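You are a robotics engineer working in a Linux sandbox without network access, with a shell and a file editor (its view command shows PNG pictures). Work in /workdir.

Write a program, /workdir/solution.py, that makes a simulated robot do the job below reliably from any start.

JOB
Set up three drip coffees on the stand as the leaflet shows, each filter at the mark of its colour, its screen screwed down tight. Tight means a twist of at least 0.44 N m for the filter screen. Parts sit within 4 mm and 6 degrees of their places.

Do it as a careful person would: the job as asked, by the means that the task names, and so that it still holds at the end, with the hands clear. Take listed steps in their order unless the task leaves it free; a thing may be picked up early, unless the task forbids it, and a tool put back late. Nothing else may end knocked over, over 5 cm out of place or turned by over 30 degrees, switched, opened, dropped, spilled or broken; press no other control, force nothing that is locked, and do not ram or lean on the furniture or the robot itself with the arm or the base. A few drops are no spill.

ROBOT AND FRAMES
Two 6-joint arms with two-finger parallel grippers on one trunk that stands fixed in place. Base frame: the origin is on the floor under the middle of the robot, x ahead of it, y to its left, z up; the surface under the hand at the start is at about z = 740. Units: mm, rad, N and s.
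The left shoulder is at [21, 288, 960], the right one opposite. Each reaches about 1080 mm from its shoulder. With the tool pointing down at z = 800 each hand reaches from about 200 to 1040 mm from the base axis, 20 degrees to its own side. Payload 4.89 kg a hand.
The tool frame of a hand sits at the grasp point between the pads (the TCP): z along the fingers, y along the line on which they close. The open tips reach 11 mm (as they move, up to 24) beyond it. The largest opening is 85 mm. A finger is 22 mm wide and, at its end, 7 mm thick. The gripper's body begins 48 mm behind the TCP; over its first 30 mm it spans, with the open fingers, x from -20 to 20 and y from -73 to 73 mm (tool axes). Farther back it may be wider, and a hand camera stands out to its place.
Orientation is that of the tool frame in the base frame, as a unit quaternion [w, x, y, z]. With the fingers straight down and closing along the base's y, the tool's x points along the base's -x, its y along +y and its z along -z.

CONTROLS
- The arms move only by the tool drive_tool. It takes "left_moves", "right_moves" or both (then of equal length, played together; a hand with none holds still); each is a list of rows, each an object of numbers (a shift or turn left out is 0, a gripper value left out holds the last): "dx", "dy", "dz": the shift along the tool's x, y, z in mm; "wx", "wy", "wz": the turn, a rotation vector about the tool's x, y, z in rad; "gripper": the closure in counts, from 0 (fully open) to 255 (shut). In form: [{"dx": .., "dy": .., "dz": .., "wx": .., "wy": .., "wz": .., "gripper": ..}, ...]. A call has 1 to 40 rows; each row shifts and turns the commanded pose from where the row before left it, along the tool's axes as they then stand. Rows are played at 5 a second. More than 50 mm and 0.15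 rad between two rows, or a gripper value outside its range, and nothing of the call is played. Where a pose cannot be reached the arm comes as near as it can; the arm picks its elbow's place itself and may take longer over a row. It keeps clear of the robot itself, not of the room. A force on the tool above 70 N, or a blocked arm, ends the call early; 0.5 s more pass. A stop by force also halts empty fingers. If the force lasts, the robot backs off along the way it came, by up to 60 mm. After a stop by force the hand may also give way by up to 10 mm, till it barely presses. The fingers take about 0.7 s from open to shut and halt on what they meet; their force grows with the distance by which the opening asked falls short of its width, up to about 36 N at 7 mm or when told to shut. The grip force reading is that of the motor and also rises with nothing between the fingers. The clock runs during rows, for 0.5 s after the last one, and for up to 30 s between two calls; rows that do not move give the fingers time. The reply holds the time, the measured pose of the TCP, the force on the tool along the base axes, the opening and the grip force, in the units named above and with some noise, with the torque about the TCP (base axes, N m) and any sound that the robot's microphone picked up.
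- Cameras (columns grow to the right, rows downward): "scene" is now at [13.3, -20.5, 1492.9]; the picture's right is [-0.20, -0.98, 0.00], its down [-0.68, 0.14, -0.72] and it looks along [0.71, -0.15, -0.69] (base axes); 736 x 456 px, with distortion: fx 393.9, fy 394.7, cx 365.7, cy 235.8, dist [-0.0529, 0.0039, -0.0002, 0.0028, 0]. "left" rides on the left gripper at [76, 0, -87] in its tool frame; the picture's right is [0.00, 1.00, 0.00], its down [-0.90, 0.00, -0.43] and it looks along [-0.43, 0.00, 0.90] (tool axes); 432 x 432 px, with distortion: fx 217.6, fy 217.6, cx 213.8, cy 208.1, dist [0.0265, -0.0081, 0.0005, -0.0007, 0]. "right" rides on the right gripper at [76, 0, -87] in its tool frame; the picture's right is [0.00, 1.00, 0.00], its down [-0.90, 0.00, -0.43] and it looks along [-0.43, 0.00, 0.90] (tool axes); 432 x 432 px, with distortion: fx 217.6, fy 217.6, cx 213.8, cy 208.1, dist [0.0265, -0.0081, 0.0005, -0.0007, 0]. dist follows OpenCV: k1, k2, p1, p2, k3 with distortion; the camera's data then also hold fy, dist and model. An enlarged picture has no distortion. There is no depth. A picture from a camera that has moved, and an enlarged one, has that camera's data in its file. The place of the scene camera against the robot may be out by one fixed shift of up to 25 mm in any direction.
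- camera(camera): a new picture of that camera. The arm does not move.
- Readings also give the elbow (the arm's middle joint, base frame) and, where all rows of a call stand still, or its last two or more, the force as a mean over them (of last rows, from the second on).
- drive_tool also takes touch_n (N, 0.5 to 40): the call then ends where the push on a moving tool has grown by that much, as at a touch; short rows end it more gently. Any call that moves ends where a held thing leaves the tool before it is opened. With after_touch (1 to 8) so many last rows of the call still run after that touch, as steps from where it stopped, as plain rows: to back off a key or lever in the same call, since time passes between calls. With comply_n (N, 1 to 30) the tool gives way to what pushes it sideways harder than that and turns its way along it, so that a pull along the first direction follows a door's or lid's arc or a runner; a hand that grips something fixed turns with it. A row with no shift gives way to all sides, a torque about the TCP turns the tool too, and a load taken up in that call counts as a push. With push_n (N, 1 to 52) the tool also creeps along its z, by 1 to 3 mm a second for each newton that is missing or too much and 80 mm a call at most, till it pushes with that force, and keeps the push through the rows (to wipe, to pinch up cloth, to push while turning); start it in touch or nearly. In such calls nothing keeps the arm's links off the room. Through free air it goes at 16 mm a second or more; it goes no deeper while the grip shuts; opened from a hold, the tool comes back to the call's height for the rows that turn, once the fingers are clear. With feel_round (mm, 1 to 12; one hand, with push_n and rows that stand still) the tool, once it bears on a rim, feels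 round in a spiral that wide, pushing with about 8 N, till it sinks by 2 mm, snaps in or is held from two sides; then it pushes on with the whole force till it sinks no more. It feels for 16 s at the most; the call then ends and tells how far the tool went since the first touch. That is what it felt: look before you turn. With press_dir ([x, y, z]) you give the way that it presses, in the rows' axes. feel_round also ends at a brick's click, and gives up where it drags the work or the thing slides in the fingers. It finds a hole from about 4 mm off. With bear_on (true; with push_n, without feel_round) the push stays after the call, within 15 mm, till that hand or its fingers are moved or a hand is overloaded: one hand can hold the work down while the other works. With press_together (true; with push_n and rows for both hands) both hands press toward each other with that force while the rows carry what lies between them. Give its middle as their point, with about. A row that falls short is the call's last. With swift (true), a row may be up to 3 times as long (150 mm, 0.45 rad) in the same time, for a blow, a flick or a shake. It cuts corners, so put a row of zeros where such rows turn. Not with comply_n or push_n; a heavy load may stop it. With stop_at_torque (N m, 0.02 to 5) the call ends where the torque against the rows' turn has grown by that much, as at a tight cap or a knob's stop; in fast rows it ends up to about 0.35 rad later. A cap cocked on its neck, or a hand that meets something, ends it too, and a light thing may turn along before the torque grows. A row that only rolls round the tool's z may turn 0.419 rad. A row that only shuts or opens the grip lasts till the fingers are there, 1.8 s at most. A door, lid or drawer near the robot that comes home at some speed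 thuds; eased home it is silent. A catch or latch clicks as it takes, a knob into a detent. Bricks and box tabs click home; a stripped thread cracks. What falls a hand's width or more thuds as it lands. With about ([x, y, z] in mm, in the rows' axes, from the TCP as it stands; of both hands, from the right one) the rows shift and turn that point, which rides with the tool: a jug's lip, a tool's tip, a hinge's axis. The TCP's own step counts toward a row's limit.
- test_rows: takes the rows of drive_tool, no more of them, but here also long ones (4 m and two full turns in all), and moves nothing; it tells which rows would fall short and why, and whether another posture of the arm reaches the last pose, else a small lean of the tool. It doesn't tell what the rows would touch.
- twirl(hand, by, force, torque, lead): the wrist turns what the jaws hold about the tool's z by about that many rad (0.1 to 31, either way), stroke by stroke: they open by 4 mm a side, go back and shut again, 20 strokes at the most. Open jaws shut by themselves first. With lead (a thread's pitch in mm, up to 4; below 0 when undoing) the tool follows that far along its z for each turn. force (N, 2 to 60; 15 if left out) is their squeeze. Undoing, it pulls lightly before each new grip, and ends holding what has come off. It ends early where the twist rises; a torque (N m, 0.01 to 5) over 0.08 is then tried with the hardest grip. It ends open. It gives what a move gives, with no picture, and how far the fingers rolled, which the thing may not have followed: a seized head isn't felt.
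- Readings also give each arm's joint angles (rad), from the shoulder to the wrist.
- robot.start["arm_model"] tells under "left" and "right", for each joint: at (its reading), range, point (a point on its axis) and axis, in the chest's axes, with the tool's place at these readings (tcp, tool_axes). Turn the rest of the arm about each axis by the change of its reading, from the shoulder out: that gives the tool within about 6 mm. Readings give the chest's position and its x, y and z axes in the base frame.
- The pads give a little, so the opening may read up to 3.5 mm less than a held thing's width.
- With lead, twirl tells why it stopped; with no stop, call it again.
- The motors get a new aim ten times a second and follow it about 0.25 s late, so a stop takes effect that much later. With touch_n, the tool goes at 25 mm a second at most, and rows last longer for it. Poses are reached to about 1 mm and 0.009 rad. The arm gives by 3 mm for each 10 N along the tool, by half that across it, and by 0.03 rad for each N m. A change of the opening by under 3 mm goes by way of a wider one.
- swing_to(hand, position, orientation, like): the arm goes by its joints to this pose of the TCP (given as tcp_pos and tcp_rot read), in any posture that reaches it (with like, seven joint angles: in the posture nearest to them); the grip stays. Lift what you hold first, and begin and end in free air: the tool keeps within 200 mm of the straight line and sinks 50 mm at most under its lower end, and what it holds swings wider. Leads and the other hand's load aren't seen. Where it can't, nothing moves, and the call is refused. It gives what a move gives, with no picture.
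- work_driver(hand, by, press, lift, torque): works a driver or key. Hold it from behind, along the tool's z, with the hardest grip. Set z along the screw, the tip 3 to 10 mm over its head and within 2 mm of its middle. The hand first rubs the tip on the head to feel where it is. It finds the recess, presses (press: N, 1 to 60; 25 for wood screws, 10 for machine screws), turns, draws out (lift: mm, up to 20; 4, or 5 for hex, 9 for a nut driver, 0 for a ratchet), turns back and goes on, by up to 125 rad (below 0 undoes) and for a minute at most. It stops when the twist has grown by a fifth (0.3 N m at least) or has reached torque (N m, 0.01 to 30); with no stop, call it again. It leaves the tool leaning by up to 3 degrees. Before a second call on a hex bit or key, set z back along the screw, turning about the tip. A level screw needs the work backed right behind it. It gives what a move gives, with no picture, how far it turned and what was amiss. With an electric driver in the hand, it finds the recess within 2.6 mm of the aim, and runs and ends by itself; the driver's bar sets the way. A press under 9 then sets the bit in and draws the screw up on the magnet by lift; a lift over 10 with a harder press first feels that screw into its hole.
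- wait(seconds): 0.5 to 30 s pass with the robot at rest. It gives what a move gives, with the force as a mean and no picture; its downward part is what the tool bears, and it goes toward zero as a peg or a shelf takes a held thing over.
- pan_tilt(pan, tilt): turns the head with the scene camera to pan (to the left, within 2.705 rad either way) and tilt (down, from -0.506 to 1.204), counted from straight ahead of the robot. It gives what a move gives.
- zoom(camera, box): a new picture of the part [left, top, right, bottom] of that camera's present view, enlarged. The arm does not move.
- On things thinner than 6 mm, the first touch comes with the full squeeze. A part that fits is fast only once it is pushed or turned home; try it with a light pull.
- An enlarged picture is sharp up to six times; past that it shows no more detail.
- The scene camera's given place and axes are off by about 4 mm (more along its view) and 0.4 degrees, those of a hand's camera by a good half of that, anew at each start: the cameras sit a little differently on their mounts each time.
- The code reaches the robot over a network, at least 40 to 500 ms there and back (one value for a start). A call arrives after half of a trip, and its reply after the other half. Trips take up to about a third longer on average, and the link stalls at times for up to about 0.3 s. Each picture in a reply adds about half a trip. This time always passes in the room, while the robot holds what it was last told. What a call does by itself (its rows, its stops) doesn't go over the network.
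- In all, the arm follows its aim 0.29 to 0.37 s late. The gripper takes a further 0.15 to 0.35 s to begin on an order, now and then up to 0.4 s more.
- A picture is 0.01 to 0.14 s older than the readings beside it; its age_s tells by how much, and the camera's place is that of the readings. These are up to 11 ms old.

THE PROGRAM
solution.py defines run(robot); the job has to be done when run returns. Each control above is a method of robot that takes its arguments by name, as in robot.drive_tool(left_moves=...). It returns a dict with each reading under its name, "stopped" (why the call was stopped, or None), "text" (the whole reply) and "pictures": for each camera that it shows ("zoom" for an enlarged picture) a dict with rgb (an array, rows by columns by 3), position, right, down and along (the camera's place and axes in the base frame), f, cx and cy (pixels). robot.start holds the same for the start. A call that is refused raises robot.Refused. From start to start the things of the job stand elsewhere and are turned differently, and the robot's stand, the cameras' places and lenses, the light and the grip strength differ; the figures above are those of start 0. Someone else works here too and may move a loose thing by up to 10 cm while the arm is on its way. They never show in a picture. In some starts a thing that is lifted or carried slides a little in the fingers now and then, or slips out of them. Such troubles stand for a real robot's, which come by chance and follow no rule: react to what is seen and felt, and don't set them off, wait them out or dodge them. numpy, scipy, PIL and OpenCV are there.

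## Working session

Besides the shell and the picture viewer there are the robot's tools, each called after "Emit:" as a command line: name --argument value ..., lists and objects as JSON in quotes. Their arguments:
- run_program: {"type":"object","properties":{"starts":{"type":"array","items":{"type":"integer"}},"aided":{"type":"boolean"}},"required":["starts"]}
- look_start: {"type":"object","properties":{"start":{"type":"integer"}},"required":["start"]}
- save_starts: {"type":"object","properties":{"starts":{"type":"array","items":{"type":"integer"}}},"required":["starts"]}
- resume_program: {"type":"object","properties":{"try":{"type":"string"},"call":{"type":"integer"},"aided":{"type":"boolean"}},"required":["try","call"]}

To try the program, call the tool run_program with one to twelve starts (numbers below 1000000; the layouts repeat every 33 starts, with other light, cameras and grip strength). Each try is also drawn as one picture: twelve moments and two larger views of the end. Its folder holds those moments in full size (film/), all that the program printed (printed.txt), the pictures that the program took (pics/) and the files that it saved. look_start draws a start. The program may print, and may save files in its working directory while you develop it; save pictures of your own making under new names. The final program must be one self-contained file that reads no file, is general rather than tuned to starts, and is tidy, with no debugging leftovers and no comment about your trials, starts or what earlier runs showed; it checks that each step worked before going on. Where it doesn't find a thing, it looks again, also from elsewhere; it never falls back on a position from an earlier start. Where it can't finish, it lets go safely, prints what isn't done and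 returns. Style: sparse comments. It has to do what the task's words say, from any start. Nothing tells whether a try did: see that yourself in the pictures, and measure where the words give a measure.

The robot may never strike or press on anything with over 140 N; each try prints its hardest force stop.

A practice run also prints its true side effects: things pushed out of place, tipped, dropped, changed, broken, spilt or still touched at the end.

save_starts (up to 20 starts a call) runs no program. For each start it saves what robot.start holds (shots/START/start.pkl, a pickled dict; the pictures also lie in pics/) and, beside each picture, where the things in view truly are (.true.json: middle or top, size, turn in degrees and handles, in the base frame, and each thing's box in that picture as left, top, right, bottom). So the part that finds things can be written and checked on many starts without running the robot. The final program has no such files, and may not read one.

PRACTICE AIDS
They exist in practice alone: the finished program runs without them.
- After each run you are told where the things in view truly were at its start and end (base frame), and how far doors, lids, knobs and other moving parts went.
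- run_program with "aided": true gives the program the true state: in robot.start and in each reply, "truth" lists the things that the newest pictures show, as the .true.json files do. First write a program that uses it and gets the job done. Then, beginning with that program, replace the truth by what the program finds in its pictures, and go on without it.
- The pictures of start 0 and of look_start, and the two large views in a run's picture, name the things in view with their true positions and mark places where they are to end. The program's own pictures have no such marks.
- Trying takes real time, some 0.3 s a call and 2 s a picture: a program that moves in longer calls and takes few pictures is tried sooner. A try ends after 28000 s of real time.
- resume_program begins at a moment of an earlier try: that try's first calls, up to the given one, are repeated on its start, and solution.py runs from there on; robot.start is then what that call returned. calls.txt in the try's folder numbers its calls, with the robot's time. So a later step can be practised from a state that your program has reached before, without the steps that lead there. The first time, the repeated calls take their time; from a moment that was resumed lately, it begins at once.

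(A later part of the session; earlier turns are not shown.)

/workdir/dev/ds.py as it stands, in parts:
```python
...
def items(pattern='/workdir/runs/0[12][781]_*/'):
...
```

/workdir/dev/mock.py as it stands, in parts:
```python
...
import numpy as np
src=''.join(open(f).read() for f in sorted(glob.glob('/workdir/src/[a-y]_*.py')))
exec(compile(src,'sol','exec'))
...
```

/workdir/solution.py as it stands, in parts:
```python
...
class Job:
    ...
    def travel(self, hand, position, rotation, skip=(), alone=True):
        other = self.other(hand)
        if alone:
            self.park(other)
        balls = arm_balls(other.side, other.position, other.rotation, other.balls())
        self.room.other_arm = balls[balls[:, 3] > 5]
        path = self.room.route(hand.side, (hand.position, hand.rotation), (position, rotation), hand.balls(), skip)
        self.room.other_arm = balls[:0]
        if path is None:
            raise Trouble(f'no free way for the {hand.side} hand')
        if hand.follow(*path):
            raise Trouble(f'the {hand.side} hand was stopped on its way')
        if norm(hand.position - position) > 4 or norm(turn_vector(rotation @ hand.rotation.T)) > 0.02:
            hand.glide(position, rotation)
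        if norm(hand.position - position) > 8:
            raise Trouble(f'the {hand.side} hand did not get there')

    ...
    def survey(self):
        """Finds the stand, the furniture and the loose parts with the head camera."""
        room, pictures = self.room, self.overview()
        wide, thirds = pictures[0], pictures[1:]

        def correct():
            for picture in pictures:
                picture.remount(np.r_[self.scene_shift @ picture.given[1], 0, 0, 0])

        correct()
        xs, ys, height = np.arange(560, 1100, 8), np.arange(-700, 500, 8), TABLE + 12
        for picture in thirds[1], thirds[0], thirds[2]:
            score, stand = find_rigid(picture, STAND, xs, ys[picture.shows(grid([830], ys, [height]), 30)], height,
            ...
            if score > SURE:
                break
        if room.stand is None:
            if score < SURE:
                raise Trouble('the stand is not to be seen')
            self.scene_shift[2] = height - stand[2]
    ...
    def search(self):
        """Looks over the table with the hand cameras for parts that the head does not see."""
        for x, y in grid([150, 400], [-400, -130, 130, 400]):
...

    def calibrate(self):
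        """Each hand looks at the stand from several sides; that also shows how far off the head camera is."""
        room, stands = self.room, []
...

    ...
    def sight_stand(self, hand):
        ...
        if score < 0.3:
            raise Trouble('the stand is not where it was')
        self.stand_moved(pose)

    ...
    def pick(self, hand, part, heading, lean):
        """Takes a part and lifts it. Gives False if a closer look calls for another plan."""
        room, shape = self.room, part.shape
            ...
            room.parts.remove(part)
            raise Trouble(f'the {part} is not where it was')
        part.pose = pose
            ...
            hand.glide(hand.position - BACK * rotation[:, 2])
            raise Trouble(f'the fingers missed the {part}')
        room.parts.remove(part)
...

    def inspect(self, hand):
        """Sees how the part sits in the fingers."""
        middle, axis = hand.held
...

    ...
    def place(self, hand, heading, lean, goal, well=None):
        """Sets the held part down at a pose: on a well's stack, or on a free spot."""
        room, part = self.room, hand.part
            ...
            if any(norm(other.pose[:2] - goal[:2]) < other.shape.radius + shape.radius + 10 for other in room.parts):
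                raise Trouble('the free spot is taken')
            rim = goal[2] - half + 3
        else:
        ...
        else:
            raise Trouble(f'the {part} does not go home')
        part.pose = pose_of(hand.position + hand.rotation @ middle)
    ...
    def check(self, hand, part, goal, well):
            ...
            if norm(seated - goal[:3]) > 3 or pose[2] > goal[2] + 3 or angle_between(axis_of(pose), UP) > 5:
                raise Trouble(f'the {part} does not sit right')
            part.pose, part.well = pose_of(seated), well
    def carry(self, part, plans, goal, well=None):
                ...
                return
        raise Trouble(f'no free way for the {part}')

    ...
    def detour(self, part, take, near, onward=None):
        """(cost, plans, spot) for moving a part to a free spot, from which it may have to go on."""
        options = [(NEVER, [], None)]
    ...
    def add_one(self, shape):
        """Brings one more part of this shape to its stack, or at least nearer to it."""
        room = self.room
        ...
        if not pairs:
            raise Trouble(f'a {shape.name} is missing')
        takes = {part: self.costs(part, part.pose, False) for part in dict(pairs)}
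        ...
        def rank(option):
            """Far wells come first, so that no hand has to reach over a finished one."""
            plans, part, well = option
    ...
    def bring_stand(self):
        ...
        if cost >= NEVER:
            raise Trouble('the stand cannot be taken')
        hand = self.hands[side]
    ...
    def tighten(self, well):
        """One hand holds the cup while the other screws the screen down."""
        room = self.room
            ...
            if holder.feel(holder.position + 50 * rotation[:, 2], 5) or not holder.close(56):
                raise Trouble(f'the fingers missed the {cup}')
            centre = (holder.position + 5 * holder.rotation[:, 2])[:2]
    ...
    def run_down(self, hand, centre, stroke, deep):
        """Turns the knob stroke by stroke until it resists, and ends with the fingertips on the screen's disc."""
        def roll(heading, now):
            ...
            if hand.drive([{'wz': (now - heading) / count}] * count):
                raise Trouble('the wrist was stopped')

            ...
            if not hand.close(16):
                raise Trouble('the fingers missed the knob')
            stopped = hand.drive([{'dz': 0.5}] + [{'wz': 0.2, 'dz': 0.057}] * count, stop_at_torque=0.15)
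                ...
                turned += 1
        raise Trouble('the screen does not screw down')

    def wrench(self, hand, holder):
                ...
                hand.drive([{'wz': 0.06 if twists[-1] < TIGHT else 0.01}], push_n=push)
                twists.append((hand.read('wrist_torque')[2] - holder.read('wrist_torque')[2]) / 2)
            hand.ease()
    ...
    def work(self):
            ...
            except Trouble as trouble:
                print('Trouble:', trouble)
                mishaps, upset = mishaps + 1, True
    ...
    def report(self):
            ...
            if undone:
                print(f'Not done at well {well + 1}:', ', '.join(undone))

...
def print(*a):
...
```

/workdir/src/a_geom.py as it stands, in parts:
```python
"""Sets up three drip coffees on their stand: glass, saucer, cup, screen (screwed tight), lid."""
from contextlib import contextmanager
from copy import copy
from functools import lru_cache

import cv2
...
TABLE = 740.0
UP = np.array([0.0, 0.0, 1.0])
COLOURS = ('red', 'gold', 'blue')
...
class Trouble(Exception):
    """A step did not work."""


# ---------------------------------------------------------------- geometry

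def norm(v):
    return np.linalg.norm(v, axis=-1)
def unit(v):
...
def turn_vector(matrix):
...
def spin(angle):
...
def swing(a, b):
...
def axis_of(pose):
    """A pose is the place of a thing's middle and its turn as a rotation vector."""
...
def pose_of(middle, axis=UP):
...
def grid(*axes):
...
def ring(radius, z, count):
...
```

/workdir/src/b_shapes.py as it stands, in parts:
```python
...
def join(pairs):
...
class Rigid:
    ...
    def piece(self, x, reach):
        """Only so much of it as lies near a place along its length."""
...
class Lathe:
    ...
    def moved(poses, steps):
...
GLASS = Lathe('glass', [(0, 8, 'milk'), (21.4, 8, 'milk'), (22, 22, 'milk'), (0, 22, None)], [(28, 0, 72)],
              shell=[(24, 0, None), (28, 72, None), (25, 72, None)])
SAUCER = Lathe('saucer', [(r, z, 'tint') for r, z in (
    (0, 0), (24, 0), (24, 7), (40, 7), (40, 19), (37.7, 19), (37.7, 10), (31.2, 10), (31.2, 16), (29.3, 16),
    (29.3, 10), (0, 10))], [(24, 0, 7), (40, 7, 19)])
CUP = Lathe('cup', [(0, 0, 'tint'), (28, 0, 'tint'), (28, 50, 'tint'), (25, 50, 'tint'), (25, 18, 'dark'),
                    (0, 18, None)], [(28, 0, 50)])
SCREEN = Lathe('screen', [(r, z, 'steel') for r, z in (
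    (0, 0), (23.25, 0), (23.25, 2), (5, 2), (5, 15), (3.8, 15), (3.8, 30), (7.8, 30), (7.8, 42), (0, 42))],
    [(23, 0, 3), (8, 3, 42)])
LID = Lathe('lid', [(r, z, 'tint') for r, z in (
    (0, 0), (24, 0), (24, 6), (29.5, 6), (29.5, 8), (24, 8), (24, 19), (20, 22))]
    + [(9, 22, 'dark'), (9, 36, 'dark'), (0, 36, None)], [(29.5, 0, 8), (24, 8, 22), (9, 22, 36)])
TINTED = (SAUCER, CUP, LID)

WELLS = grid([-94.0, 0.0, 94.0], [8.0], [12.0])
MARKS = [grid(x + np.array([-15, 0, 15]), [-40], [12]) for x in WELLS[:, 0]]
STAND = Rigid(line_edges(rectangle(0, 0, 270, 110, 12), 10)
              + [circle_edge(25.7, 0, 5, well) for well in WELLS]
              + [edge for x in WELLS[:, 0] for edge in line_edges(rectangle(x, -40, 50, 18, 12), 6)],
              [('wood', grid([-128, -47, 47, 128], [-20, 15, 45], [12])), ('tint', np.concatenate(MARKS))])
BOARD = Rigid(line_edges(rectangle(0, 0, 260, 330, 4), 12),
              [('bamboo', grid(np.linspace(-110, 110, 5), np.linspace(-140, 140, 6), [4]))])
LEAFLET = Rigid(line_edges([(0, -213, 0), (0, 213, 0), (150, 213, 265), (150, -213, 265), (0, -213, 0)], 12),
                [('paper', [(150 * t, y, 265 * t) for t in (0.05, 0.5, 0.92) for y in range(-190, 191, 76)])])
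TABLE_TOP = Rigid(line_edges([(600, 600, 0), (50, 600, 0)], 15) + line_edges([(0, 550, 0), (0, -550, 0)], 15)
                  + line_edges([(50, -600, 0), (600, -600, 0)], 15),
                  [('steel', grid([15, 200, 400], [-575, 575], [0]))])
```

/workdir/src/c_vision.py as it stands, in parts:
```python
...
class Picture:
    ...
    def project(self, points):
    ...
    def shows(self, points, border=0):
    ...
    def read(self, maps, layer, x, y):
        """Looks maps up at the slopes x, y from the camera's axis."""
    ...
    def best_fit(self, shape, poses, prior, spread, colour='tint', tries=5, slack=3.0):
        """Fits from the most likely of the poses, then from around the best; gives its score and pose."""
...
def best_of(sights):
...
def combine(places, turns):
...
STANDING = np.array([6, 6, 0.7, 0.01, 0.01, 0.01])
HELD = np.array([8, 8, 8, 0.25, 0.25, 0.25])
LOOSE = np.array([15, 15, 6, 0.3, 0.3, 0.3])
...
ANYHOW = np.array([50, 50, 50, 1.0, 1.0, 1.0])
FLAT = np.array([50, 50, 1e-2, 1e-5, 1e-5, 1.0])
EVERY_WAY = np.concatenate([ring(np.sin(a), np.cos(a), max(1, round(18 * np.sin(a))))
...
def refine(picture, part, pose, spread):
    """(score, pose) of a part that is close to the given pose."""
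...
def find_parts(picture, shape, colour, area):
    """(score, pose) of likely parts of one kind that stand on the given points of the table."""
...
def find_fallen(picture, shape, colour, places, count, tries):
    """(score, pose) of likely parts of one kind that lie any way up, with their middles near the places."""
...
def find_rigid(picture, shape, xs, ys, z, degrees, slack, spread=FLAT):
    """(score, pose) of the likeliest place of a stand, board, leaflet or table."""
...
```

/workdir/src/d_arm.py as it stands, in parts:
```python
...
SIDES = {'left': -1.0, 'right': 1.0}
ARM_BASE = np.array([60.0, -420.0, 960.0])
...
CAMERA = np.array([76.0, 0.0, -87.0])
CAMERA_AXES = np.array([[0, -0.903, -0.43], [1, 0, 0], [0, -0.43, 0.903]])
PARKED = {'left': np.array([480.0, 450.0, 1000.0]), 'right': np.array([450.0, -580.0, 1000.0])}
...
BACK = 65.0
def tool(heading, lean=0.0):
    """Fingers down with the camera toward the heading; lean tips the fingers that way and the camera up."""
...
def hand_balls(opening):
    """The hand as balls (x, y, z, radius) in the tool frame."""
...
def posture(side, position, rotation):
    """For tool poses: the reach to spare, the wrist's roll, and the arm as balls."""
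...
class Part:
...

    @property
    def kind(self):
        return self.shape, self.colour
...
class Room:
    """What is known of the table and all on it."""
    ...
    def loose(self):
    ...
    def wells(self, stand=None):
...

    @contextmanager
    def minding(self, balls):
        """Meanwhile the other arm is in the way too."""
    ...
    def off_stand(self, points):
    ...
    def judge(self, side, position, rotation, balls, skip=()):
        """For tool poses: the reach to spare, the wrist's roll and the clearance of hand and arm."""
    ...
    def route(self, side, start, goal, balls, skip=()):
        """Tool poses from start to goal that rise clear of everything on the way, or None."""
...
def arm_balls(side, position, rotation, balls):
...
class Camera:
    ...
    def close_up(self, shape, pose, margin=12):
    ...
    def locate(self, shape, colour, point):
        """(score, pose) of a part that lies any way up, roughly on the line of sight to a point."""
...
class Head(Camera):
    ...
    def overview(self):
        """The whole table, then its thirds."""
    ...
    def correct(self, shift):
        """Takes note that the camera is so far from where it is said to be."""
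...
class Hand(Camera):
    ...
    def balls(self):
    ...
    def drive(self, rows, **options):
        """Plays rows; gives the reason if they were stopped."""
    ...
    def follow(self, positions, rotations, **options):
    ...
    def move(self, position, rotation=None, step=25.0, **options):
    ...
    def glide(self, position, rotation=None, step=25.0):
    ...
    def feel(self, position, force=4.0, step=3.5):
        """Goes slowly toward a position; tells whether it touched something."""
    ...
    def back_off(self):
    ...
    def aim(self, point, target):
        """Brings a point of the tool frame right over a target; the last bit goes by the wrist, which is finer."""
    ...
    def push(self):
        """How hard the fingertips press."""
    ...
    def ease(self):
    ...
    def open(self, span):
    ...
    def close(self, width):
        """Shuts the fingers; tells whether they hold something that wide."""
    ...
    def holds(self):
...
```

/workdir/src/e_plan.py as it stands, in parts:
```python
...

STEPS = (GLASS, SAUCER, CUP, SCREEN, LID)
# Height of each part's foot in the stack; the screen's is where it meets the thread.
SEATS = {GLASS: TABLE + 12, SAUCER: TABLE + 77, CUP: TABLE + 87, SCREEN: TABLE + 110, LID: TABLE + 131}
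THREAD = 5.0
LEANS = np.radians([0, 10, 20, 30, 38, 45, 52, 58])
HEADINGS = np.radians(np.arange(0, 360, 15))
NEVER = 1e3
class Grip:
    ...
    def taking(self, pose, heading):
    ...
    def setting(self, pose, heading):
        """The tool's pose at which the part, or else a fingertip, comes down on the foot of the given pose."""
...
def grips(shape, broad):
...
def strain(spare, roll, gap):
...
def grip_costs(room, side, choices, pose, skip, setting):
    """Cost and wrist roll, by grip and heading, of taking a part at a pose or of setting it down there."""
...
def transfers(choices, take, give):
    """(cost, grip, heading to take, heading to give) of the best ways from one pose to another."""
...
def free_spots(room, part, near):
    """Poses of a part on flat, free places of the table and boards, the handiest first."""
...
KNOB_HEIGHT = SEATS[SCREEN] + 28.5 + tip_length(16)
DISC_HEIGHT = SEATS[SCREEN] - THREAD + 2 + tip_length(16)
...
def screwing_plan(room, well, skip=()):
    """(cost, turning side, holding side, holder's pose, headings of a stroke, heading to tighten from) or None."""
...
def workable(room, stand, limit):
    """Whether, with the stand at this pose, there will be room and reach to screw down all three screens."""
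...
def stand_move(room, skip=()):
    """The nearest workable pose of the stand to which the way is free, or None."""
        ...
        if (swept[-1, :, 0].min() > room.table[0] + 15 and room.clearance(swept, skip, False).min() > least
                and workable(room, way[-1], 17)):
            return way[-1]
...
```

```bash
cd /workdir && sed -i 's/workable(room, way\[-1\], 17)/workable(room, way[-1], 15)/' src/e_plan.py && cat > src/f_job.py <<'E'


# ---------------------------------------------------------------- the job

SURE = 0.42
CERTAIN = 0.56
PUSH = 62.0
TIGHT, AMPLY_TIGHT = 0.47, 0.56


class Job:
    def __init__(self, robot):
        self.room, self.head = Room(), Head(robot)
        readings = dict(robot.start)
        self.hands = {side: Hand(robot, side, readings) for side in SIDES}
        self.twists, self.phantoms = {}, []
        self.begun, self.stand_moves, self.setbacks = False, 0, 0

    # ---- getting about

    def travel(self, hand, position, rotation, skip=(), alone=True):
        other = next(other for other in self.hands.values() if other is not hand)
        if alone:
            self.park(other)
        with self.room.minding(arm_balls(other.side, other.position, other.rotation, other.balls())):
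            path = self.room.route(hand.side, (hand.position, hand.rotation), (position, rotation), hand.balls(), skip)
        if path is None:
            raise NoWay(f'no free way for the {hand.side} hand')
        if hand.follow(*path):
            raise Trouble(f'the {hand.side} hand was stopped on its way')
        if norm(hand.position - position) > 4 or norm(turn_vector(rotation @ hand.rotation.T)) > 0.02:
            hand.glide(position, rotation)
        if norm(hand.position - position) > 8:
            raise Trouble(f'the {hand.side} hand did not get there')

    def park(self, hand):
        place = PARKED[hand.side]
        if norm(hand.position - place) < 15:
            return
        if self.room.table is None:
            return hand.glide(place, tool(np.pi), 40)
        try:
            self.travel(hand, place, tool(np.pi), alone=False)
        except NoWay:
            hand.glide(hand.position + 60 * UP - 30 * hand.rotation[:, 2])
            self.travel(hand, place, tool(np.pi), alone=False)

    def viewpoint(self, hand, point, distance, roll=None):
        """(cost, position, rotation) of the best pose from which a hand's camera looks at a point."""
        rotations = np.concatenate([tool(HEADINGS, lean) for lean in LEANS[:6]])
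        positions = point - rotations @ (CAMERA + distance * CAMERA_AXES[:, 2])
        spare, rolls, gap = self.room.judge(hand.side, positions, rotations, hand.balls())
        costs = strain(spare, rolls, gap - 15) + 6 * np.repeat(LEANS[:6], len(HEADINGS))
        best = np.argmin(costs if roll is None else costs + 8 * np.abs(rolls - roll))
        return costs[best], positions[best], rotations[best]

    def go_and_look(self, point, distance):
        """Brings the handier hand's camera to look at a point; gives that hand, or None."""
        views = {hand: self.viewpoint(hand, point, distance) for hand in self.hands.values()}
        for hand, (cost, position, rotation) in sorted(views.items(), key=lambda item: item[1][0]):
            if cost < NEVER:
                with suppress(NoWay):
                    self.travel(hand, position, rotation)
                    return hand
        return None

    # ---- seeing

    def survey(self):
        """Finds the stand, the furniture and the loose parts with the head camera."""
        for hand in self.hands.values():
            self.park(hand)
        room, (wide, *thirds) = self.room, self.head.overview()
        xs, ys, height = np.arange(560, 1100, 8), np.arange(-700, 500, 8), TABLE + 12
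        for picture in thirds[1], thirds[0], thirds[2]:
            score, stand = find_rigid(picture, STAND, xs, ys[picture.shows(grid([830], ys, [height]), 30)], height,
                                      np.arange(0, 360, 5), 6.0, FLAT + (0, 0, 15 * (room.stand is None), 0, 0, 0))
            if score > SURE:
                break
        if room.stand is None:
            if score < SURE:
                raise Trouble('the stand is not to be seen')
            self.head.correct((height - stand[2]) * UP)
            room.stand = np.r_[stand[:2], height, stand[3:]]
            self.read_marks(picture)
            room.table = find_rigid(wide, TABLE_TOP, np.arange(500, 760, 6), np.arange(-350, 150, 6), TABLE,
                                    np.arange(-6, 7, 1.5), 6.0)[1]
        elif score > SURE and norm(room.wells(stand) - room.wells()).max() > 8:
            room.move_stand(stand)
        room.leaflet = find_rigid(wide, LEAFLET, np.arange(850, 1250, 10), np.arange(-500, 300, 10), TABLE,
                                  np.arange(-42, 43, 3), 8.0)[1]
        boards = [find_rigid(wide, BOARD, xs, room.table[1] + side * np.arange(80, 480, 8), TABLE + 4,
                             np.arange(-45, 46, 3), 7.0) for side in (1, -1)]
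        room.boards = [pose for score, pose in boards if score > 0.3]
        self.note_parts(thirds, room.table[:2] + (340, 0), 800)
        if self.begun:
            self.hunt(self.head, thirds, room.table[:2] + (340, 0), 800)

    def read_marks(self, picture):
        stand = self.room.stand
        u, v = np.int32(picture.project(stand[:3] + np.array(MARKS) @ spin(stand[5]).T) + 0.5).T
        shares = picture.paints[:len(COLOURS), v, u].mean(1).T
        self.room.marks = [COLOURS[i] for i in linear_sum_assignment(-shares)[1]]

    def missing(self):
        """(shape, colour) of each part that has no known place."""
        wanted = [(shape, colour if shape in TINTED else 'tint') for shape in STEPS for colour in COLOURS]
        for part in self.room.parts + [hand.part for hand in self.hands.values() if hand.part]:
            wanted.remove(part.kind)
        return wanted

    def note_parts(self, pictures, centre, radius):
        """Looks for parts that stand round a point of the table, and brings their places up to date."""
        room = self.room
        area = room.area(4, centre, radius)
        area = area[room.off_stand(area) > 5]
        near = [part for part in room.loose() if part.resting and norm(part.pose[:2] - centre) < radius + 110]
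        new = [] if self.begun else self.missing()
        wanted = [part.kind for part in near] + new
        sights = [(score, Part(*kind, pose)) for picture in pictures for kind in dict.fromkeys(wanted)
                  for score, pose in find_parts(picture, *kind, area) if score > SURE]
        seen, others = [], [part for part in room.parts if part not in near]
        for _, part in sorted(sights, key=lambda sight: -sight[0]):
            if part.kind in wanted and not any(part.overlaps(other) for other in seen + others):
                wanted.remove(part.kind)
                seen.append(part)
        for kind in dict.fromkeys(part.kind for part in seen):
            known, found = ([part for part in parts if part.kind == kind] for parts in (near, seen))
            cost = np.array([[min(norm(part.pose[:2] - other.pose[:2]), 300) for other in known]
                             + [130] * new.count(kind) for part in found])
            for i, j in zip(*linear_sum_assignment(cost)):
                if j >= len(known):
                    room.parts.append(found[i])
                elif cost[i, j] < 130:
                    known[j].pose = found[i].pose

    def hunt(self, camera, pictures, centre, radius):
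        """Looks for missing parts that may lie any way up, also on the stand."""
        room = self.room
        area = room.area(6, centre, radius)
        places = np.concatenate([combine(area, [[TABLE + 27]]),
                                 combine(area[room.off_stand(area) < 10], TABLE + grid([58, 90, 120, 150]))])
        for kind in self.missing():
            def rate(score, pose):
                known = pose is None or any(Part(*kind, pose).overlaps(other) for other in room.parts)
                return -1 if known else score - 0.15 * sum(norm(pose[:3] - spot) < 25 for spot in self.phantoms)

            leads = [lead for picture in pictures for lead in find_fallen(picture, *kind, places, 12, 2)]
            leads = [lead for lead in sorted(leads, key=lambda lead: -rate(*lead))[:5] if rate(*lead) > 0.2]
            score, pose = best_of((rate(*sight), sight[1]) for sight in
                                  (camera.locate(*kind, pose[:3]) for _, pose in leads))
            if score > SURE:
                room.parts.append(Part(*kind, pose))
                self.adopt(room.parts[-1])

    def adopt(self, part):
        """A part that has come down right on its seat counts as set."""
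        for well in self.room.open_wells(part):
            seat = self.room.seat(part.shape, well)
            if norm(part.pose[:3] - seat[:3]) < 14 and norm(part.pose[3:]) < 0.3:
                part.pose, part.well = seat, well

    def search(self):
        """Looks over the table with the hand cameras for parts that the head does not see."""
        room = self.room
        for point in [room.stand[:3], *(room.table[:3] + grid([150, 430], [-420, -140, 140, 420], [20]))]:
            hand = self.go_and_look(point, 340) if self.missing() else None
            if hand:
                pictures = [hand.picture(point, 230)]
                self.note_parts(pictures, point[:2], 230)
                if self.begun:
                    self.hunt(hand, pictures, point[:2], 230)

    def calibrate(self):
        """Each hand looks at the stand from several sides; that also shows how far off the head camera is."""
        room, stands = self.room, []
        for hand in self.hands.values():
            pictures = []
            for roll, distance in ((0, 330), (1.3, 230), (2.6, 330), (-1.5, 260)):
                cost, position, rotation = self.viewpoint(hand, room.stand[:3], distance, roll)
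                if cost < NEVER:
                    with suppress(NoWay):
                        self.travel(hand, position, rotation)
                        pictures.append(hand.picture(room.stand[:3], 165))
            hand.mount, stand = calibrate(pictures, room.stand)
            stands.append(stand)
        stand = np.r_[np.mean(stands, 0)[:5], stands[0][5]]
        shift = stand[:3] - room.stand[:3]
        self.head.correct(shift)
        room.stand = stand
        for pose in [room.table, room.leaflet] + room.boards + [part.pose for part in room.parts]:
            pose[:3] += shift

    def confirm(self, hand, part):
        """Measures a loose part from close by, and forgets it if it is not there."""
        score, pose = refine(hand.close_up(part.shape, part.pose), part, part.pose, LOOSE)
        if score < CERTAIN:
            score, pose = best_of([(score, pose), hand.locate(*part.kind, part.pose[:3])])
        if score < SURE:
            self.room.parts.remove(part)
            self.phantoms.append(part.pose[:3])
            raise Trouble(f'the {part} is not where it was')
        part.pose = pose

    def verify(self, hand, part, seat, leeway):
        """Makes sure that a part of a stack stands level on its seat; otherwise it counts as loose or missing."""
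        picture = hand.close_up(part.shape, seat)
        level, upright = refine(picture, part, seat, STANDING)
        free, pose = refine(picture, part, seat, LOOSE)
        if level > max(0.25, free - 0.12) and norm(upright[:2] - seat[:2]) < leeway:
            part.pose = pose_of(np.r_[upright[:2], seat[2]])
            return
        stack = self.room.stack(part.well)
        for other in stack[stack.index(part):]:
            self.room.parts.remove(other)
        if len(self.room.stack(part.well)) < 4:
            self.twists.pop(part.well, None)
        if free > SURE:
            self.room.parts.append(Part(*part.kind, pose))
        raise Trouble(f'the {part} does not sit right')

    def sight_stand(self, hand, x, reach, colour='tint'):
        """Measures the stand by the piece of it that is near a place along its length."""
        stand = self.room.stand
        picture = hand.picture(stand[:3] + spin(stand[5]) @ (x, 0, 12), reach + 25)
        near = np.arange(-12, 13, 3)
        poses = stand + grid(near, near, [0], [0], [0], [-0.04, 0, 0.04])
        score, pose = picture.best_fit(STAND.piece(x, reach), poses, stand, SHIFTED, colour)
        if score < 0.3:
            raise Trouble('the stand is not where it was')
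        self.room.move_stand(pose)

    # ---- taking and setting down

    def pick(self, hand, part, grip, heading):
        """Takes a part and lifts it. Gives False if a closer look calls for another plan."""
        room = self.room
        planned, rotation = grip.taking(part.pose, heading)
        hand.open(grip.opening)
        self.travel(hand, planned - BACK * rotation[:, 2], rotation)
        if part.resting:
            self.note_parts([hand.picture(part.pose[:3], 170)], part.pose[:2], 150)
        if norm(grip.taking(part.pose, heading)[0] - planned) > 30:
            return False
        self.confirm(hand, part)
        position, rotation = grip.taking(part.pose, heading)
        stops = position - np.outer((0, BACK / 2, BACK), rotation[:, 2])
        spare, _, gap = room.judge(hand.side, stops, np.array([rotation] * 3), hand_balls(grip.opening), [part])
        if spare.min() < 2 or gap.min() < 2 or norm(stops[-1] - hand.position) > 45:
            return False
        above = position - grip.approach * rotation[:, 2]
        hand.glide(above, rotation)
        if grip.opening - grip.width < 10:
            hand.aim(np.zeros(3), above)
        if hand.feel(hand.position + (position - above), 4) or not hand.close(grip.width):
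            hand.open(grip.opening)
            hand.back_off()
            raise Trouble(f'the fingers missed the {part}')
        room.parts.remove(part)
        middle = (part.pose[:3] - hand.position) @ hand.rotation
        hand.part, hand.grip = part, grip
        hand.held = middle * (1, 0, 1), unit(axis_of(part.pose) @ hand.rotation * (1, 0, 1))
        hand.glide(hand.position + 30 * UP, step=12)
        hand.check_hold()
        return True

    def inspect(self, hand):
        """Sees how the part sits in the fingers."""
        position, rotation = hand.position, hand.rotation
        expected = pose_of(position + rotation @ hand.held[0], rotation @ hand.held[1])
        score, pose = refine(hand.close_up(hand.part.shape, expected), hand.part, expected, HELD)
        if score > 0.35:
            hand.held = (pose[:3] - position) @ rotation, axis_of(pose) @ rotation

    def lower(self, hand, target, rim, leeway):
        """Brings the held part's foot level down on a target, past a rim so high above it; tells if it got there."""
        self.inspect(hand)
        middle, axis = hand.held
        foot, rotation = middle - hand.part.shape.height / 2 * axis, swing(hand.rotation @ axis, UP) @ hand.rotation

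        def height():
            return (hand.position + hand.rotation @ foot - target)[2]

        start = target + (rim + 3) * UP - rotation @ foot
        hand.glide(start, rotation, 12)
        hand.aim(foot, target)
        touched = rim > 8 and hand.feel(hand.position + (8.5 - height()) * UP)
        if not touched:
            hand.aim(foot, target)
            touched = hand.feel(hand.position - (height() + leeway + 3) * UP, 3, step=1.6)
        hand.check_hold()
        if touched and height() < leeway:
            return True
        hand.glide(start + 10 * UP, step=12)
        return False

    def place(self, hand, heading, goal, well=None):
        """Sets the held part down at a pose: on a well's stack, or on a free spot."""
        room, part, grip = self.room, hand.part, hand.grip
        position, rotation = grip.setting(goal, heading)
        self.travel(hand, position + spin(heading) @ grip.lookout, rotation)
        stack = [] if well is None else room.stack(well)
        if well is None:
            self.note_parts([hand.picture(goal[:3], 150)], goal[:2], 130)
            if any(norm(other.pose[:2] - goal[:2]) < other.shape.radius + part.shape.radius + 10
                   for other in room.parts):
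                raise Trouble('the free spot is taken')
        elif stack:
            self.verify(hand, stack[:3][-1], stack[:3][-1].pose, 9)
        else:
            self.sight_stand(hand, WELLS[well, 0], 70, room.marks[well])
        goal = goal if well is None else room.seat(part.shape, well)
        target = goal[:3] - part.shape.height / 2 * UP
        tops = [under.pose[2] + under.shape.height / 2 for under in stack]
        rim = 3 if well is None else max(tops + [TABLE + 24]) - target[2]
        self.travel(hand, grip.setting(goal, heading)[0] + (rim + 15) * UP, rotation)
        if grip.broad:
            hand.feel(hand.position - 30 * UP, 3)
        elif not any(self.lower(hand, target + nudge, rim, 9 if well is None else 1.8)
                     for nudge in np.r_[np.zeros((2, 3)), ring(1.0, 0, 4)]):
            raise Trouble(f'the {part} does not go home')
        part.pose, part.well = goal.copy(), well
        room.parts.append(part)
        hand.open(min(85, hand.span + 10))
        hand.back_off()
        if well is None:
            self.confirm(hand, part)
        elif part.shape is not SCREEN:
            self.verify(hand, part, goal, 3.5)

    def carry(self, part, plans, goal, well=None):
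        """Follows the first of the (cost, side, grip, heading, heading) plans that has a free way."""
        first = self.setbacks // 2 * 3 % len(plans)
        for _, side, grip, take, give in plans[first:] + plans[:first]:
            (p0, r0), (p1, r1) = grip.taking(part.pose, take), grip.setting(goal, give)
            if self.room.route(side, (p0 + 30 * UP, r0), (p1 + spin(give) @ grip.lookout, r1), grip.balls, [part]):
                try:
                    taken = self.pick(self.hands[side], part, grip, take)
                except NoWay:
                    continue
                if taken:
                    self.place(self.hands[side], give, goal, well)
                return
        raise NoWay(f'no free way for the {part}')

    def costs(self, part, pose, setting, skip=()):
        choices = grips(part.shape, part.fallen)
        return {side: grip_costs(self.room, side, choices, pose, [part, *skip], setting) for side in SIDES}

    @staticmethod
    def plans(part, take, give):
        return sorted(((cost, side, *rest) for side in SIDES
                       for cost, *rest in transfers(grips(part.shape, part.fallen), take[side], give[side])),
                      key=lambda plan: plan[0])

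    def detour(self, part, near, onward=None):
        """(cost, plans, spot) for moving a part to a free spot, from which it may have to go on."""
        take, options = self.costs(part, part.pose, False), [(NEVER, [], None)]
        for rank, spot in enumerate(free_spots(self.room, part, near)):
            first = self.plans(part, take, self.costs(part, spot, True))
            second = self.plans(part, self.costs(part, spot, False), onward) if first and onward else [(0,)]
            if first and second:
                options.append((first[0][0] + second[0][0] + 0.2 * rank, first, spot))
        return min(options, key=lambda option: option[0])

    def make_way(self, point, works):
        """Moves aside a loose part near the point, without which the thing to be done works; tells if there is one."""
        room = self.room
        near = sorted(room.loose(), key=lambda part: norm(part.pose[:2] - point))
        for skip in [[part] for part in near[:6]] + [near[:count] for count in range(2, len(near) + 1)]:
            for part in skip if works(skip) else ():
                aside = room.table[:2] + (170, np.copysign(380, part.pose[1] - room.stand[1]))
                _, plans, spot = self.detour(part, aside)
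                if plans:
                    self.carry(part, plans, spot)
                    return True
        return False

    def uncover(self, part):
        def in_reach(skip):
            costs = self.costs(part, part.pose, False, skip).values()
            return part not in skip and any(cost.min() < NEVER for cost, _ in costs)

        if not self.make_way(part.pose[:2], in_reach):
            raise Trouble(f'the {part} cannot be taken')

    def put_right(self, part):
        """Stands a part that has fallen over, or lies on the stand, on a free spot."""
        _, plans, spot = self.detour(part, (self.room.table[0] + 130, part.pose[1]))
        if plans:
            self.carry(part, plans, spot)
        else:
            self.uncover(part)

    def add_one(self, shape):
        """Brings one more part of this shape to its stack, or at least nearer to it."""
        room = self.room
        pairs = [(part, well) for part in room.loose() if part.shape is shape for well in room.open_wells(part)]
        if not pairs:
            raise Trouble(f'a {shape.name} is missing')
        takes = {part: self.costs(part, part.pose, False) for part in dict(pairs)}
        gives = {well: self.costs(part, room.seat(shape, well), True, room.stack(well)[2:3] + room.stack(well)[-1:])
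                 for well, part in {well: part for part, well in pairs}.items()}

        def rank(option):
            """Far wells come first, so that no hand has to reach over a finished one."""
            plans, part, well = option
            if not plans:
                return NEVER + min(cost.min() for cost, _ in takes[part].values())
            return plans[0][0] - norm(room.wells()[well, :2] - ARM_BASE[:2] * (1, SIDES[plans[0][1]])) / 15

        plans, part, well = min(((self.plans(part, takes[part], gives[well]), part, well) for part, well in pairs),
                                key=rank)
        direct = plans[0][0] if plans else NEVER
        if direct > 20 or self.setbacks > 3:
            cost, first, spot = self.detour(part, (room.table[0] + 70, room.stand[1]), gives[well])
            if first and (cost + 2 < direct or self.setbacks > 3):
                return self.carry(part, first, spot)
        if plans:
            self.carry(part, plans, room.seat(shape, well), well)
        elif min(cost.min() for cost, _ in takes[part].values()) >= NEVER:
            self.uncover(part)
        elif not self.make_way(room.wells()[well, :2], lambda skip: part not in skip):
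            raise Trouble(f'there is no room to bring the {part}')

    # ---- the stand

    def bring_stand(self):
        """Shifts the empty stand, by the web between two wells, to where both hands can work on every well."""
        room = self.room
        goal = stand_move(room)
        if goal is None:
            if not self.make_way(room.stand[:2], lambda skip: stand_move(room, skip) is not None):
                self.stand_moves = NEVER
            return
        self.stand_moves += 1

        def web(stand, x, rise):
            return stand[:3] + spin(stand[5]) @ (x, 8, 21.5 + rise)

        options = []
        for side, x, quarter in product(SIDES, (-47, 47), (-np.pi / 2, np.pi / 2)):
            stops = [(web(pose, x, rise), tool(pose[5] + quarter)) for pose in (room.stand, goal) for rise in (16, BACK)]
            spare, roll, gap = room.judge(side, *map(np.array, zip(*stops)), hand_balls(62))
            options.append((strain(spare, roll, gap).max() + NEVER * (np.ptp(roll) > 2), side, x, quarter))
        cost, side, x, quarter = min(options)
        if cost >= NEVER:
            raise Trouble('the stand cannot be taken')
        hand = self.hands[side]
        hand.open(62)
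        self.travel(hand, web(room.stand, x, BACK), tool(room.stand[5] + quarter))
        self.sight_stand(hand, x, 100)
        hand.glide(web(room.stand, x, 16), tool(room.stand[5] + quarter))
        if not hand.feel(hand.position - 16 * UP) and hand.close(43):
            hand.glide(hand.position + 5 * UP)
            hand.move(np.r_[web(goal, x, 0)[:2], hand.position[2]], tool(goal[5] + quarter), step=4, touch_n=8)
            hand.feel(hand.position - 10 * UP, 8)
            angle = np.arctan2(hand.rotation[1, 0], hand.rotation[0, 0]) - quarter
            room.stand = np.r_[(hand.position - spin(angle) @ (x, 8, 0))[:2], room.stand[2:5], angle]
        hand.open(62)
        hand.glide(hand.position + (BACK + 30) * UP)
        self.sight_stand(hand, x, 100)

    # ---- screwing

    def tighten(self, well):
        """One hand holds the cup while the other screws the screen down."""
        room = self.room
        plan = screwing_plan(room, well)
        if plan is None:
            if not self.make_way(room.wells()[well, :2], lambda skip: screwing_plan(room, well, skip) is not None):
                raise Trouble('there is no room to screw the screen down')
            return
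        _, turner, holder, (position, rotation), stroke, deep = plan
        turner, holder, ahead = self.hands[turner], self.hands[holder], rotation[:, 2]
        cup, screen = room.stack(well)[2:]
        turner.open(26)
        self.travel(turner, np.r_[cup.pose[:2], KNOB_HEIGHT + 20], tool(stroke[0]), [screen])
        holder.open(70)
        self.travel(holder, position - BACK * ahead, rotation, alone=False)
        try:
            holder.glide(position - 45 * ahead, rotation)
            holder.aim(np.zeros(3), position - 45 * ahead)
            if holder.feel(holder.position + 45 * ahead, 5) or not holder.close(56):
                raise Trouble(f'the fingers missed the {cup}')
            centre = holder.position[:2] + ((cup.pose - np.r_[holder.position, 0, 0, 0])[:2] @ unit(ahead[:2])) * unit(ahead[:2])
            self.run_down(turner, centre, stroke, deep)
            self.twists[well] = self.wrench(turner, holder)
            screen.pose[2] = SEATS[SCREEN] - THREAD + SCREEN.height / 2
        finally:
            turner.ease()
            turner.open(19)
            turner.move(np.r_[turner.position[:2], KNOB_HEIGHT + 20], step=12)
            holder.open(70)
            holder.back_off()
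            self.park(holder)

    def run_down(self, hand, centre, stroke, deep):
        """Turns the knob stroke by stroke until it resists, and ends with the fingertips on the screen's disc."""
        def heading():
            angle = np.arctan2(hand.rotation[1, 0], hand.rotation[0, 0]) - stroke.mean()
            return stroke.mean() + (angle + np.pi) % (2 * np.pi) - np.pi

        def roll_to(goal):
            rows = int(abs(goal - heading()) / 0.4) + 1
            if hand.drive([{'wz': (heading() - goal) / rows}] * rows):
                raise Trouble('the wrist was stopped')

        tips, turned, count = np.array([0, 0, 20.0]), 0.0, int((stroke[0] - stroke[1]) / 0.2)
        while turned < 32:
            roll_to(stroke[0])
            hand.glide(np.r_[centre, KNOB_HEIGHT - min(1 + turned / 3.5, THREAD)], tool(stroke[0]), 8)
            hand.aim(tips, np.r_[centre, 0])
            if not hand.close(16):
                raise Trouble('the fingers missed the knob')
            stopped = hand.drive([{'dz': 0.5}] + [{'wz': 0.2, 'dz': 0.057}] * count, stop_at_torque=0.15)
            turned += stroke[0] - heading()
            hand.open(19 if stopped else 24)
            if stopped:
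                roll_to(deep)
                hand.aim(tips, np.r_[centre, 0])
                hand.feel(np.r_[hand.position[:2], DISC_HEIGHT - 4], 6)
                if hand.position[2] < DISC_HEIGHT + 1.8:
                    return
                hand.glide(np.r_[hand.position[:2], KNOB_HEIGHT - 2], step=10)
                turned += 1
        raise Trouble('the screen does not screw down')

    def wrench(self, hand, holder):
        """Tightens the screen and gives the twist reached. The knob alone slips, so the tips bear on the disc too."""
        start, rotation, best = hand.position, hand.rotation, 0.0
        for attempt in range(4):
            if attempt:
                hand.glide(hand.position + 3 * UP)
                hand.glide(start + 3 * UP, rotation)
                hand.feel(start - 3 * UP, 6)
            if not hand.close(16):
                raise Trouble('the fingers missed the knob')
            twists = [0.0]
            for row in range(25):
                lack = PUSH - hand.push()
                if best > AMPLY_TIGHT or hand.drive([{'dz': min(0.22 * lack, 7), 'wz': 0.06 * (row > 2)}]):
                    break
                twists.append((hand.read('wrist_torque')[2] - holder.read('wrist_torque')[2]) / 2)
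                best = max(best, np.mean(twists[-2:]))
            hand.ease()
            hand.open(19)
            if best > (TIGHT if attempt else AMPLY_TIGHT):
                break
        return best

    # ---- the whole

    def advance(self):
        """Takes the next step; tells whether there was one."""
        room = self.room
        depths = [len(room.stack(well)) for well in range(3)]
        strays = [part for part in room.loose() if part.fallen or room.off_stand(part.pose) < 0]
        unscrewed = [well for well in range(3) if depths[well] == 4 and well not in self.twists]
        if strays:
            self.put_right(max(strays, key=lambda part: part.pose[2]))
        elif not any(depths) and self.stand_moves < 3 and not workable(room, room.stand, 19):
            self.bring_stand()
        elif unscrewed:
            self.tighten(unscrewed[0])
        elif min(depths) < len(STEPS):
            self.add_one(STEPS[min(depths)])
        else:
            return False
        return True

    def review(self):
        hand = self.go_and_look(self.room.stand[:3] + 140 * UP, 220)
        for well in range(3) if hand else ():
            self.verify(hand, self.room.stack(well)[-1], self.room.seat(LID, well), 6)

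    def set_aside(self, hand):
        """Puts what a hand still holds on a free spot, or failing that straight down."""
        part, options = hand.part, []
        roll = posture(hand.side, hand.position, hand.rotation)[1]
        for spot in free_spots(self.room, part, hand.position[:2]):
            cost, rolls = grip_costs(self.room, hand.side, [hand.grip], spot, [], True)
            cost = cost[0] + np.abs(rolls[0] - roll)
            options.append((cost.min(), HEADINGS[np.argmin(cost)], spot))
        for cost, heading, spot in sorted(options, key=lambda option: option[0]):
            if cost < NEVER:
                with suppress(NoWay):
                    return self.place(hand, heading, spot)
        hand.feel(np.r_[hand.position[:2], TABLE])
        hand.open(hand.grip.opening)
        hand.back_off()

    def empty_hands(self):
        for hand in self.hands.values():
            if hand.part and hand.holds():
                self.set_aside(hand)
            elif hand.part:
                hand.open(hand.grip.opening)

    def look_round(self):
        self.survey()
        if not self.begun:
            self.calibrate()
        self.search()
        self.begun = True

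    def work(self):
        mishaps, upset = 0, True
        for _ in range(120):
            try:
                if upset:
                    self.empty_hands()
                    self.look_round()
                    upset = False
                if not self.advance():
                    return self.review()
                self.setbacks = 0
            except Exception as trouble:
                print('Trouble:', trouble)
                mishaps, self.setbacks, upset = mishaps + 1, self.setbacks + 1, True
                if mishaps > 16 or self.setbacks > 6:
                    break
        print('Giving up.')

    def leave(self):
        for _ in range(2):
            try:
                self.empty_hands()
                for hand in self.hands.values():
                    self.park(hand)
                return
            except Exception as trouble:
                print('Trouble:', trouble)

    def report(self):
        for well in range(3):
            undone = [shape.name for shape in STEPS[len(self.room.stack(well)):]]
            undone += ['screwing the screen tight'] * bool(self.twists.get(well, 0) < TIGHT)
            if undone:
                print(f'Not done at well {well + 1}:', ', '.join(undone))


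def run(robot):
    job = Job(robot)
    job.work()
    job.leave()
    job.report()
E
python - <<'E'
def sub(f,a,b):
    s=open(f).read(); assert s.count(a)==1,(f,a,s.count(a)); open(f,'w').write(s.replace(a,b))
A,B,C,D,E,F=['/workdir/src/'+n for n in('a_geom.py','b_shapes.py','c_vision.py','d_arm.py','e_plan.py','f_job.py')]
sub(A,'from contextlib import contextmanager','from contextlib import contextmanager, suppress')
sub(A,'from functools import lru_cache','from functools import lru_cache\nfrom itertools import product')
sub(A,'''    """A step did not work."""
''','''    """A step did not work."""


class NoWay(Trouble):
    """No free path was found, and nothing has moved."""
''')
sub(C,'FLAT = np.array(','SHIFTED = np.array([15, 15, 1e-2, 1e-5, 1e-5, 0.06])\nFLAT = np.array(')
sub(E,'''STEPS = (GLASS, SAUCER, CUP, SCREEN, LID)
# Height of each part's foot in the stack; the screen's is where it meets the thread.
SEATS = {GLASS: TABLE + 12, SAUCER: TABLE + 77, CUP: TABLE + 87, SCREEN: TABLE + 110, LID: TABLE + 131}
THREAD = 5.0
''','')
sub(B,'''TINTED = (SAUCER, CUP, LID)
''','''TINTED = (SAUCER, CUP, LID)
STEPS = (GLASS, SAUCER, CUP, SCREEN, LID)
# Height of each part's foot in the stack; the screen's is where it meets the thread.
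SEATS = {GLASS: TABLE + 12, SAUCER: TABLE + 77, CUP: TABLE + 87, SCREEN: TABLE + 110, LID: TABLE + 131}
THREAD = 5.0
''')
sub(D,'''    @property
    def resting(self):''','''    def overlaps(self, other):
        """Whether the two cannot both be where they are thought to be."""
        if {self.shape, other.shape} == {SCREEN, CUP} and other.well is not None:
            return False
        apart = self.pose[:3] - other.pose[:3]
        return (norm(apart[:2]) < 0.7 * (self.shape.radius + other.shape.radius)
                and abs(apart[2]) < 0.35 * (self.shape.height + other.shape.height))

    @property
    def resting(self):''')
sub(D,'''    @contextmanager
''','''    def open_wells(self, part):
        """The wells on which this part comes next."""
        return [well for well in range(3)
                if len(self.stack(well)) == STEPS.index(part.shape) and part.colour in ('tint', self.marks[well])]

    def seat(self, shape, well):
        """The pose that a part is to have on its stack."""
        under = [self.wells()[well]] + [part.pose for part in self.stack(well)[:min(3, STEPS.index(shape))]]
        return pose_of(np.r_[under[-1][:2], SEATS[shape] + shape.height / 2])

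    def move_stand(self, stand):
        for part in self.parts:
            if part.well is not None:
                part.pose[:3] = stand[:3] + spin(stand[5] - self.stand[5]) @ (part.pose[:3] - self.stand[:3])
        self.stand = stand

    @contextmanager
''')
open(D,'a').write('''
    def check_hold(self):
        if not self.holds():
            raise Trouble(f'the {self.part} slipped out')
''')
sub(F,'''            centre = holder.position[:2] + ((cup.pose - np.r_[holder.position, 0, 0, 0])[:2] @ unit(ahead[:2])) * unit(ahead[:2])
''','''            across = unit(holder.rotation[:2, 1])
            centre = cup.pose[:2] + ((holder.position[:2] - cup.pose[:2]) @ across) * across
''')
E
./build.sh && awk 'length>120{print FILENAME": "FNR}' src/*.py; python -m pyflakes solution.py 2>&1 | head
```

```text
src/f_job.py: 443
python3.13: No module named pyflakes
```

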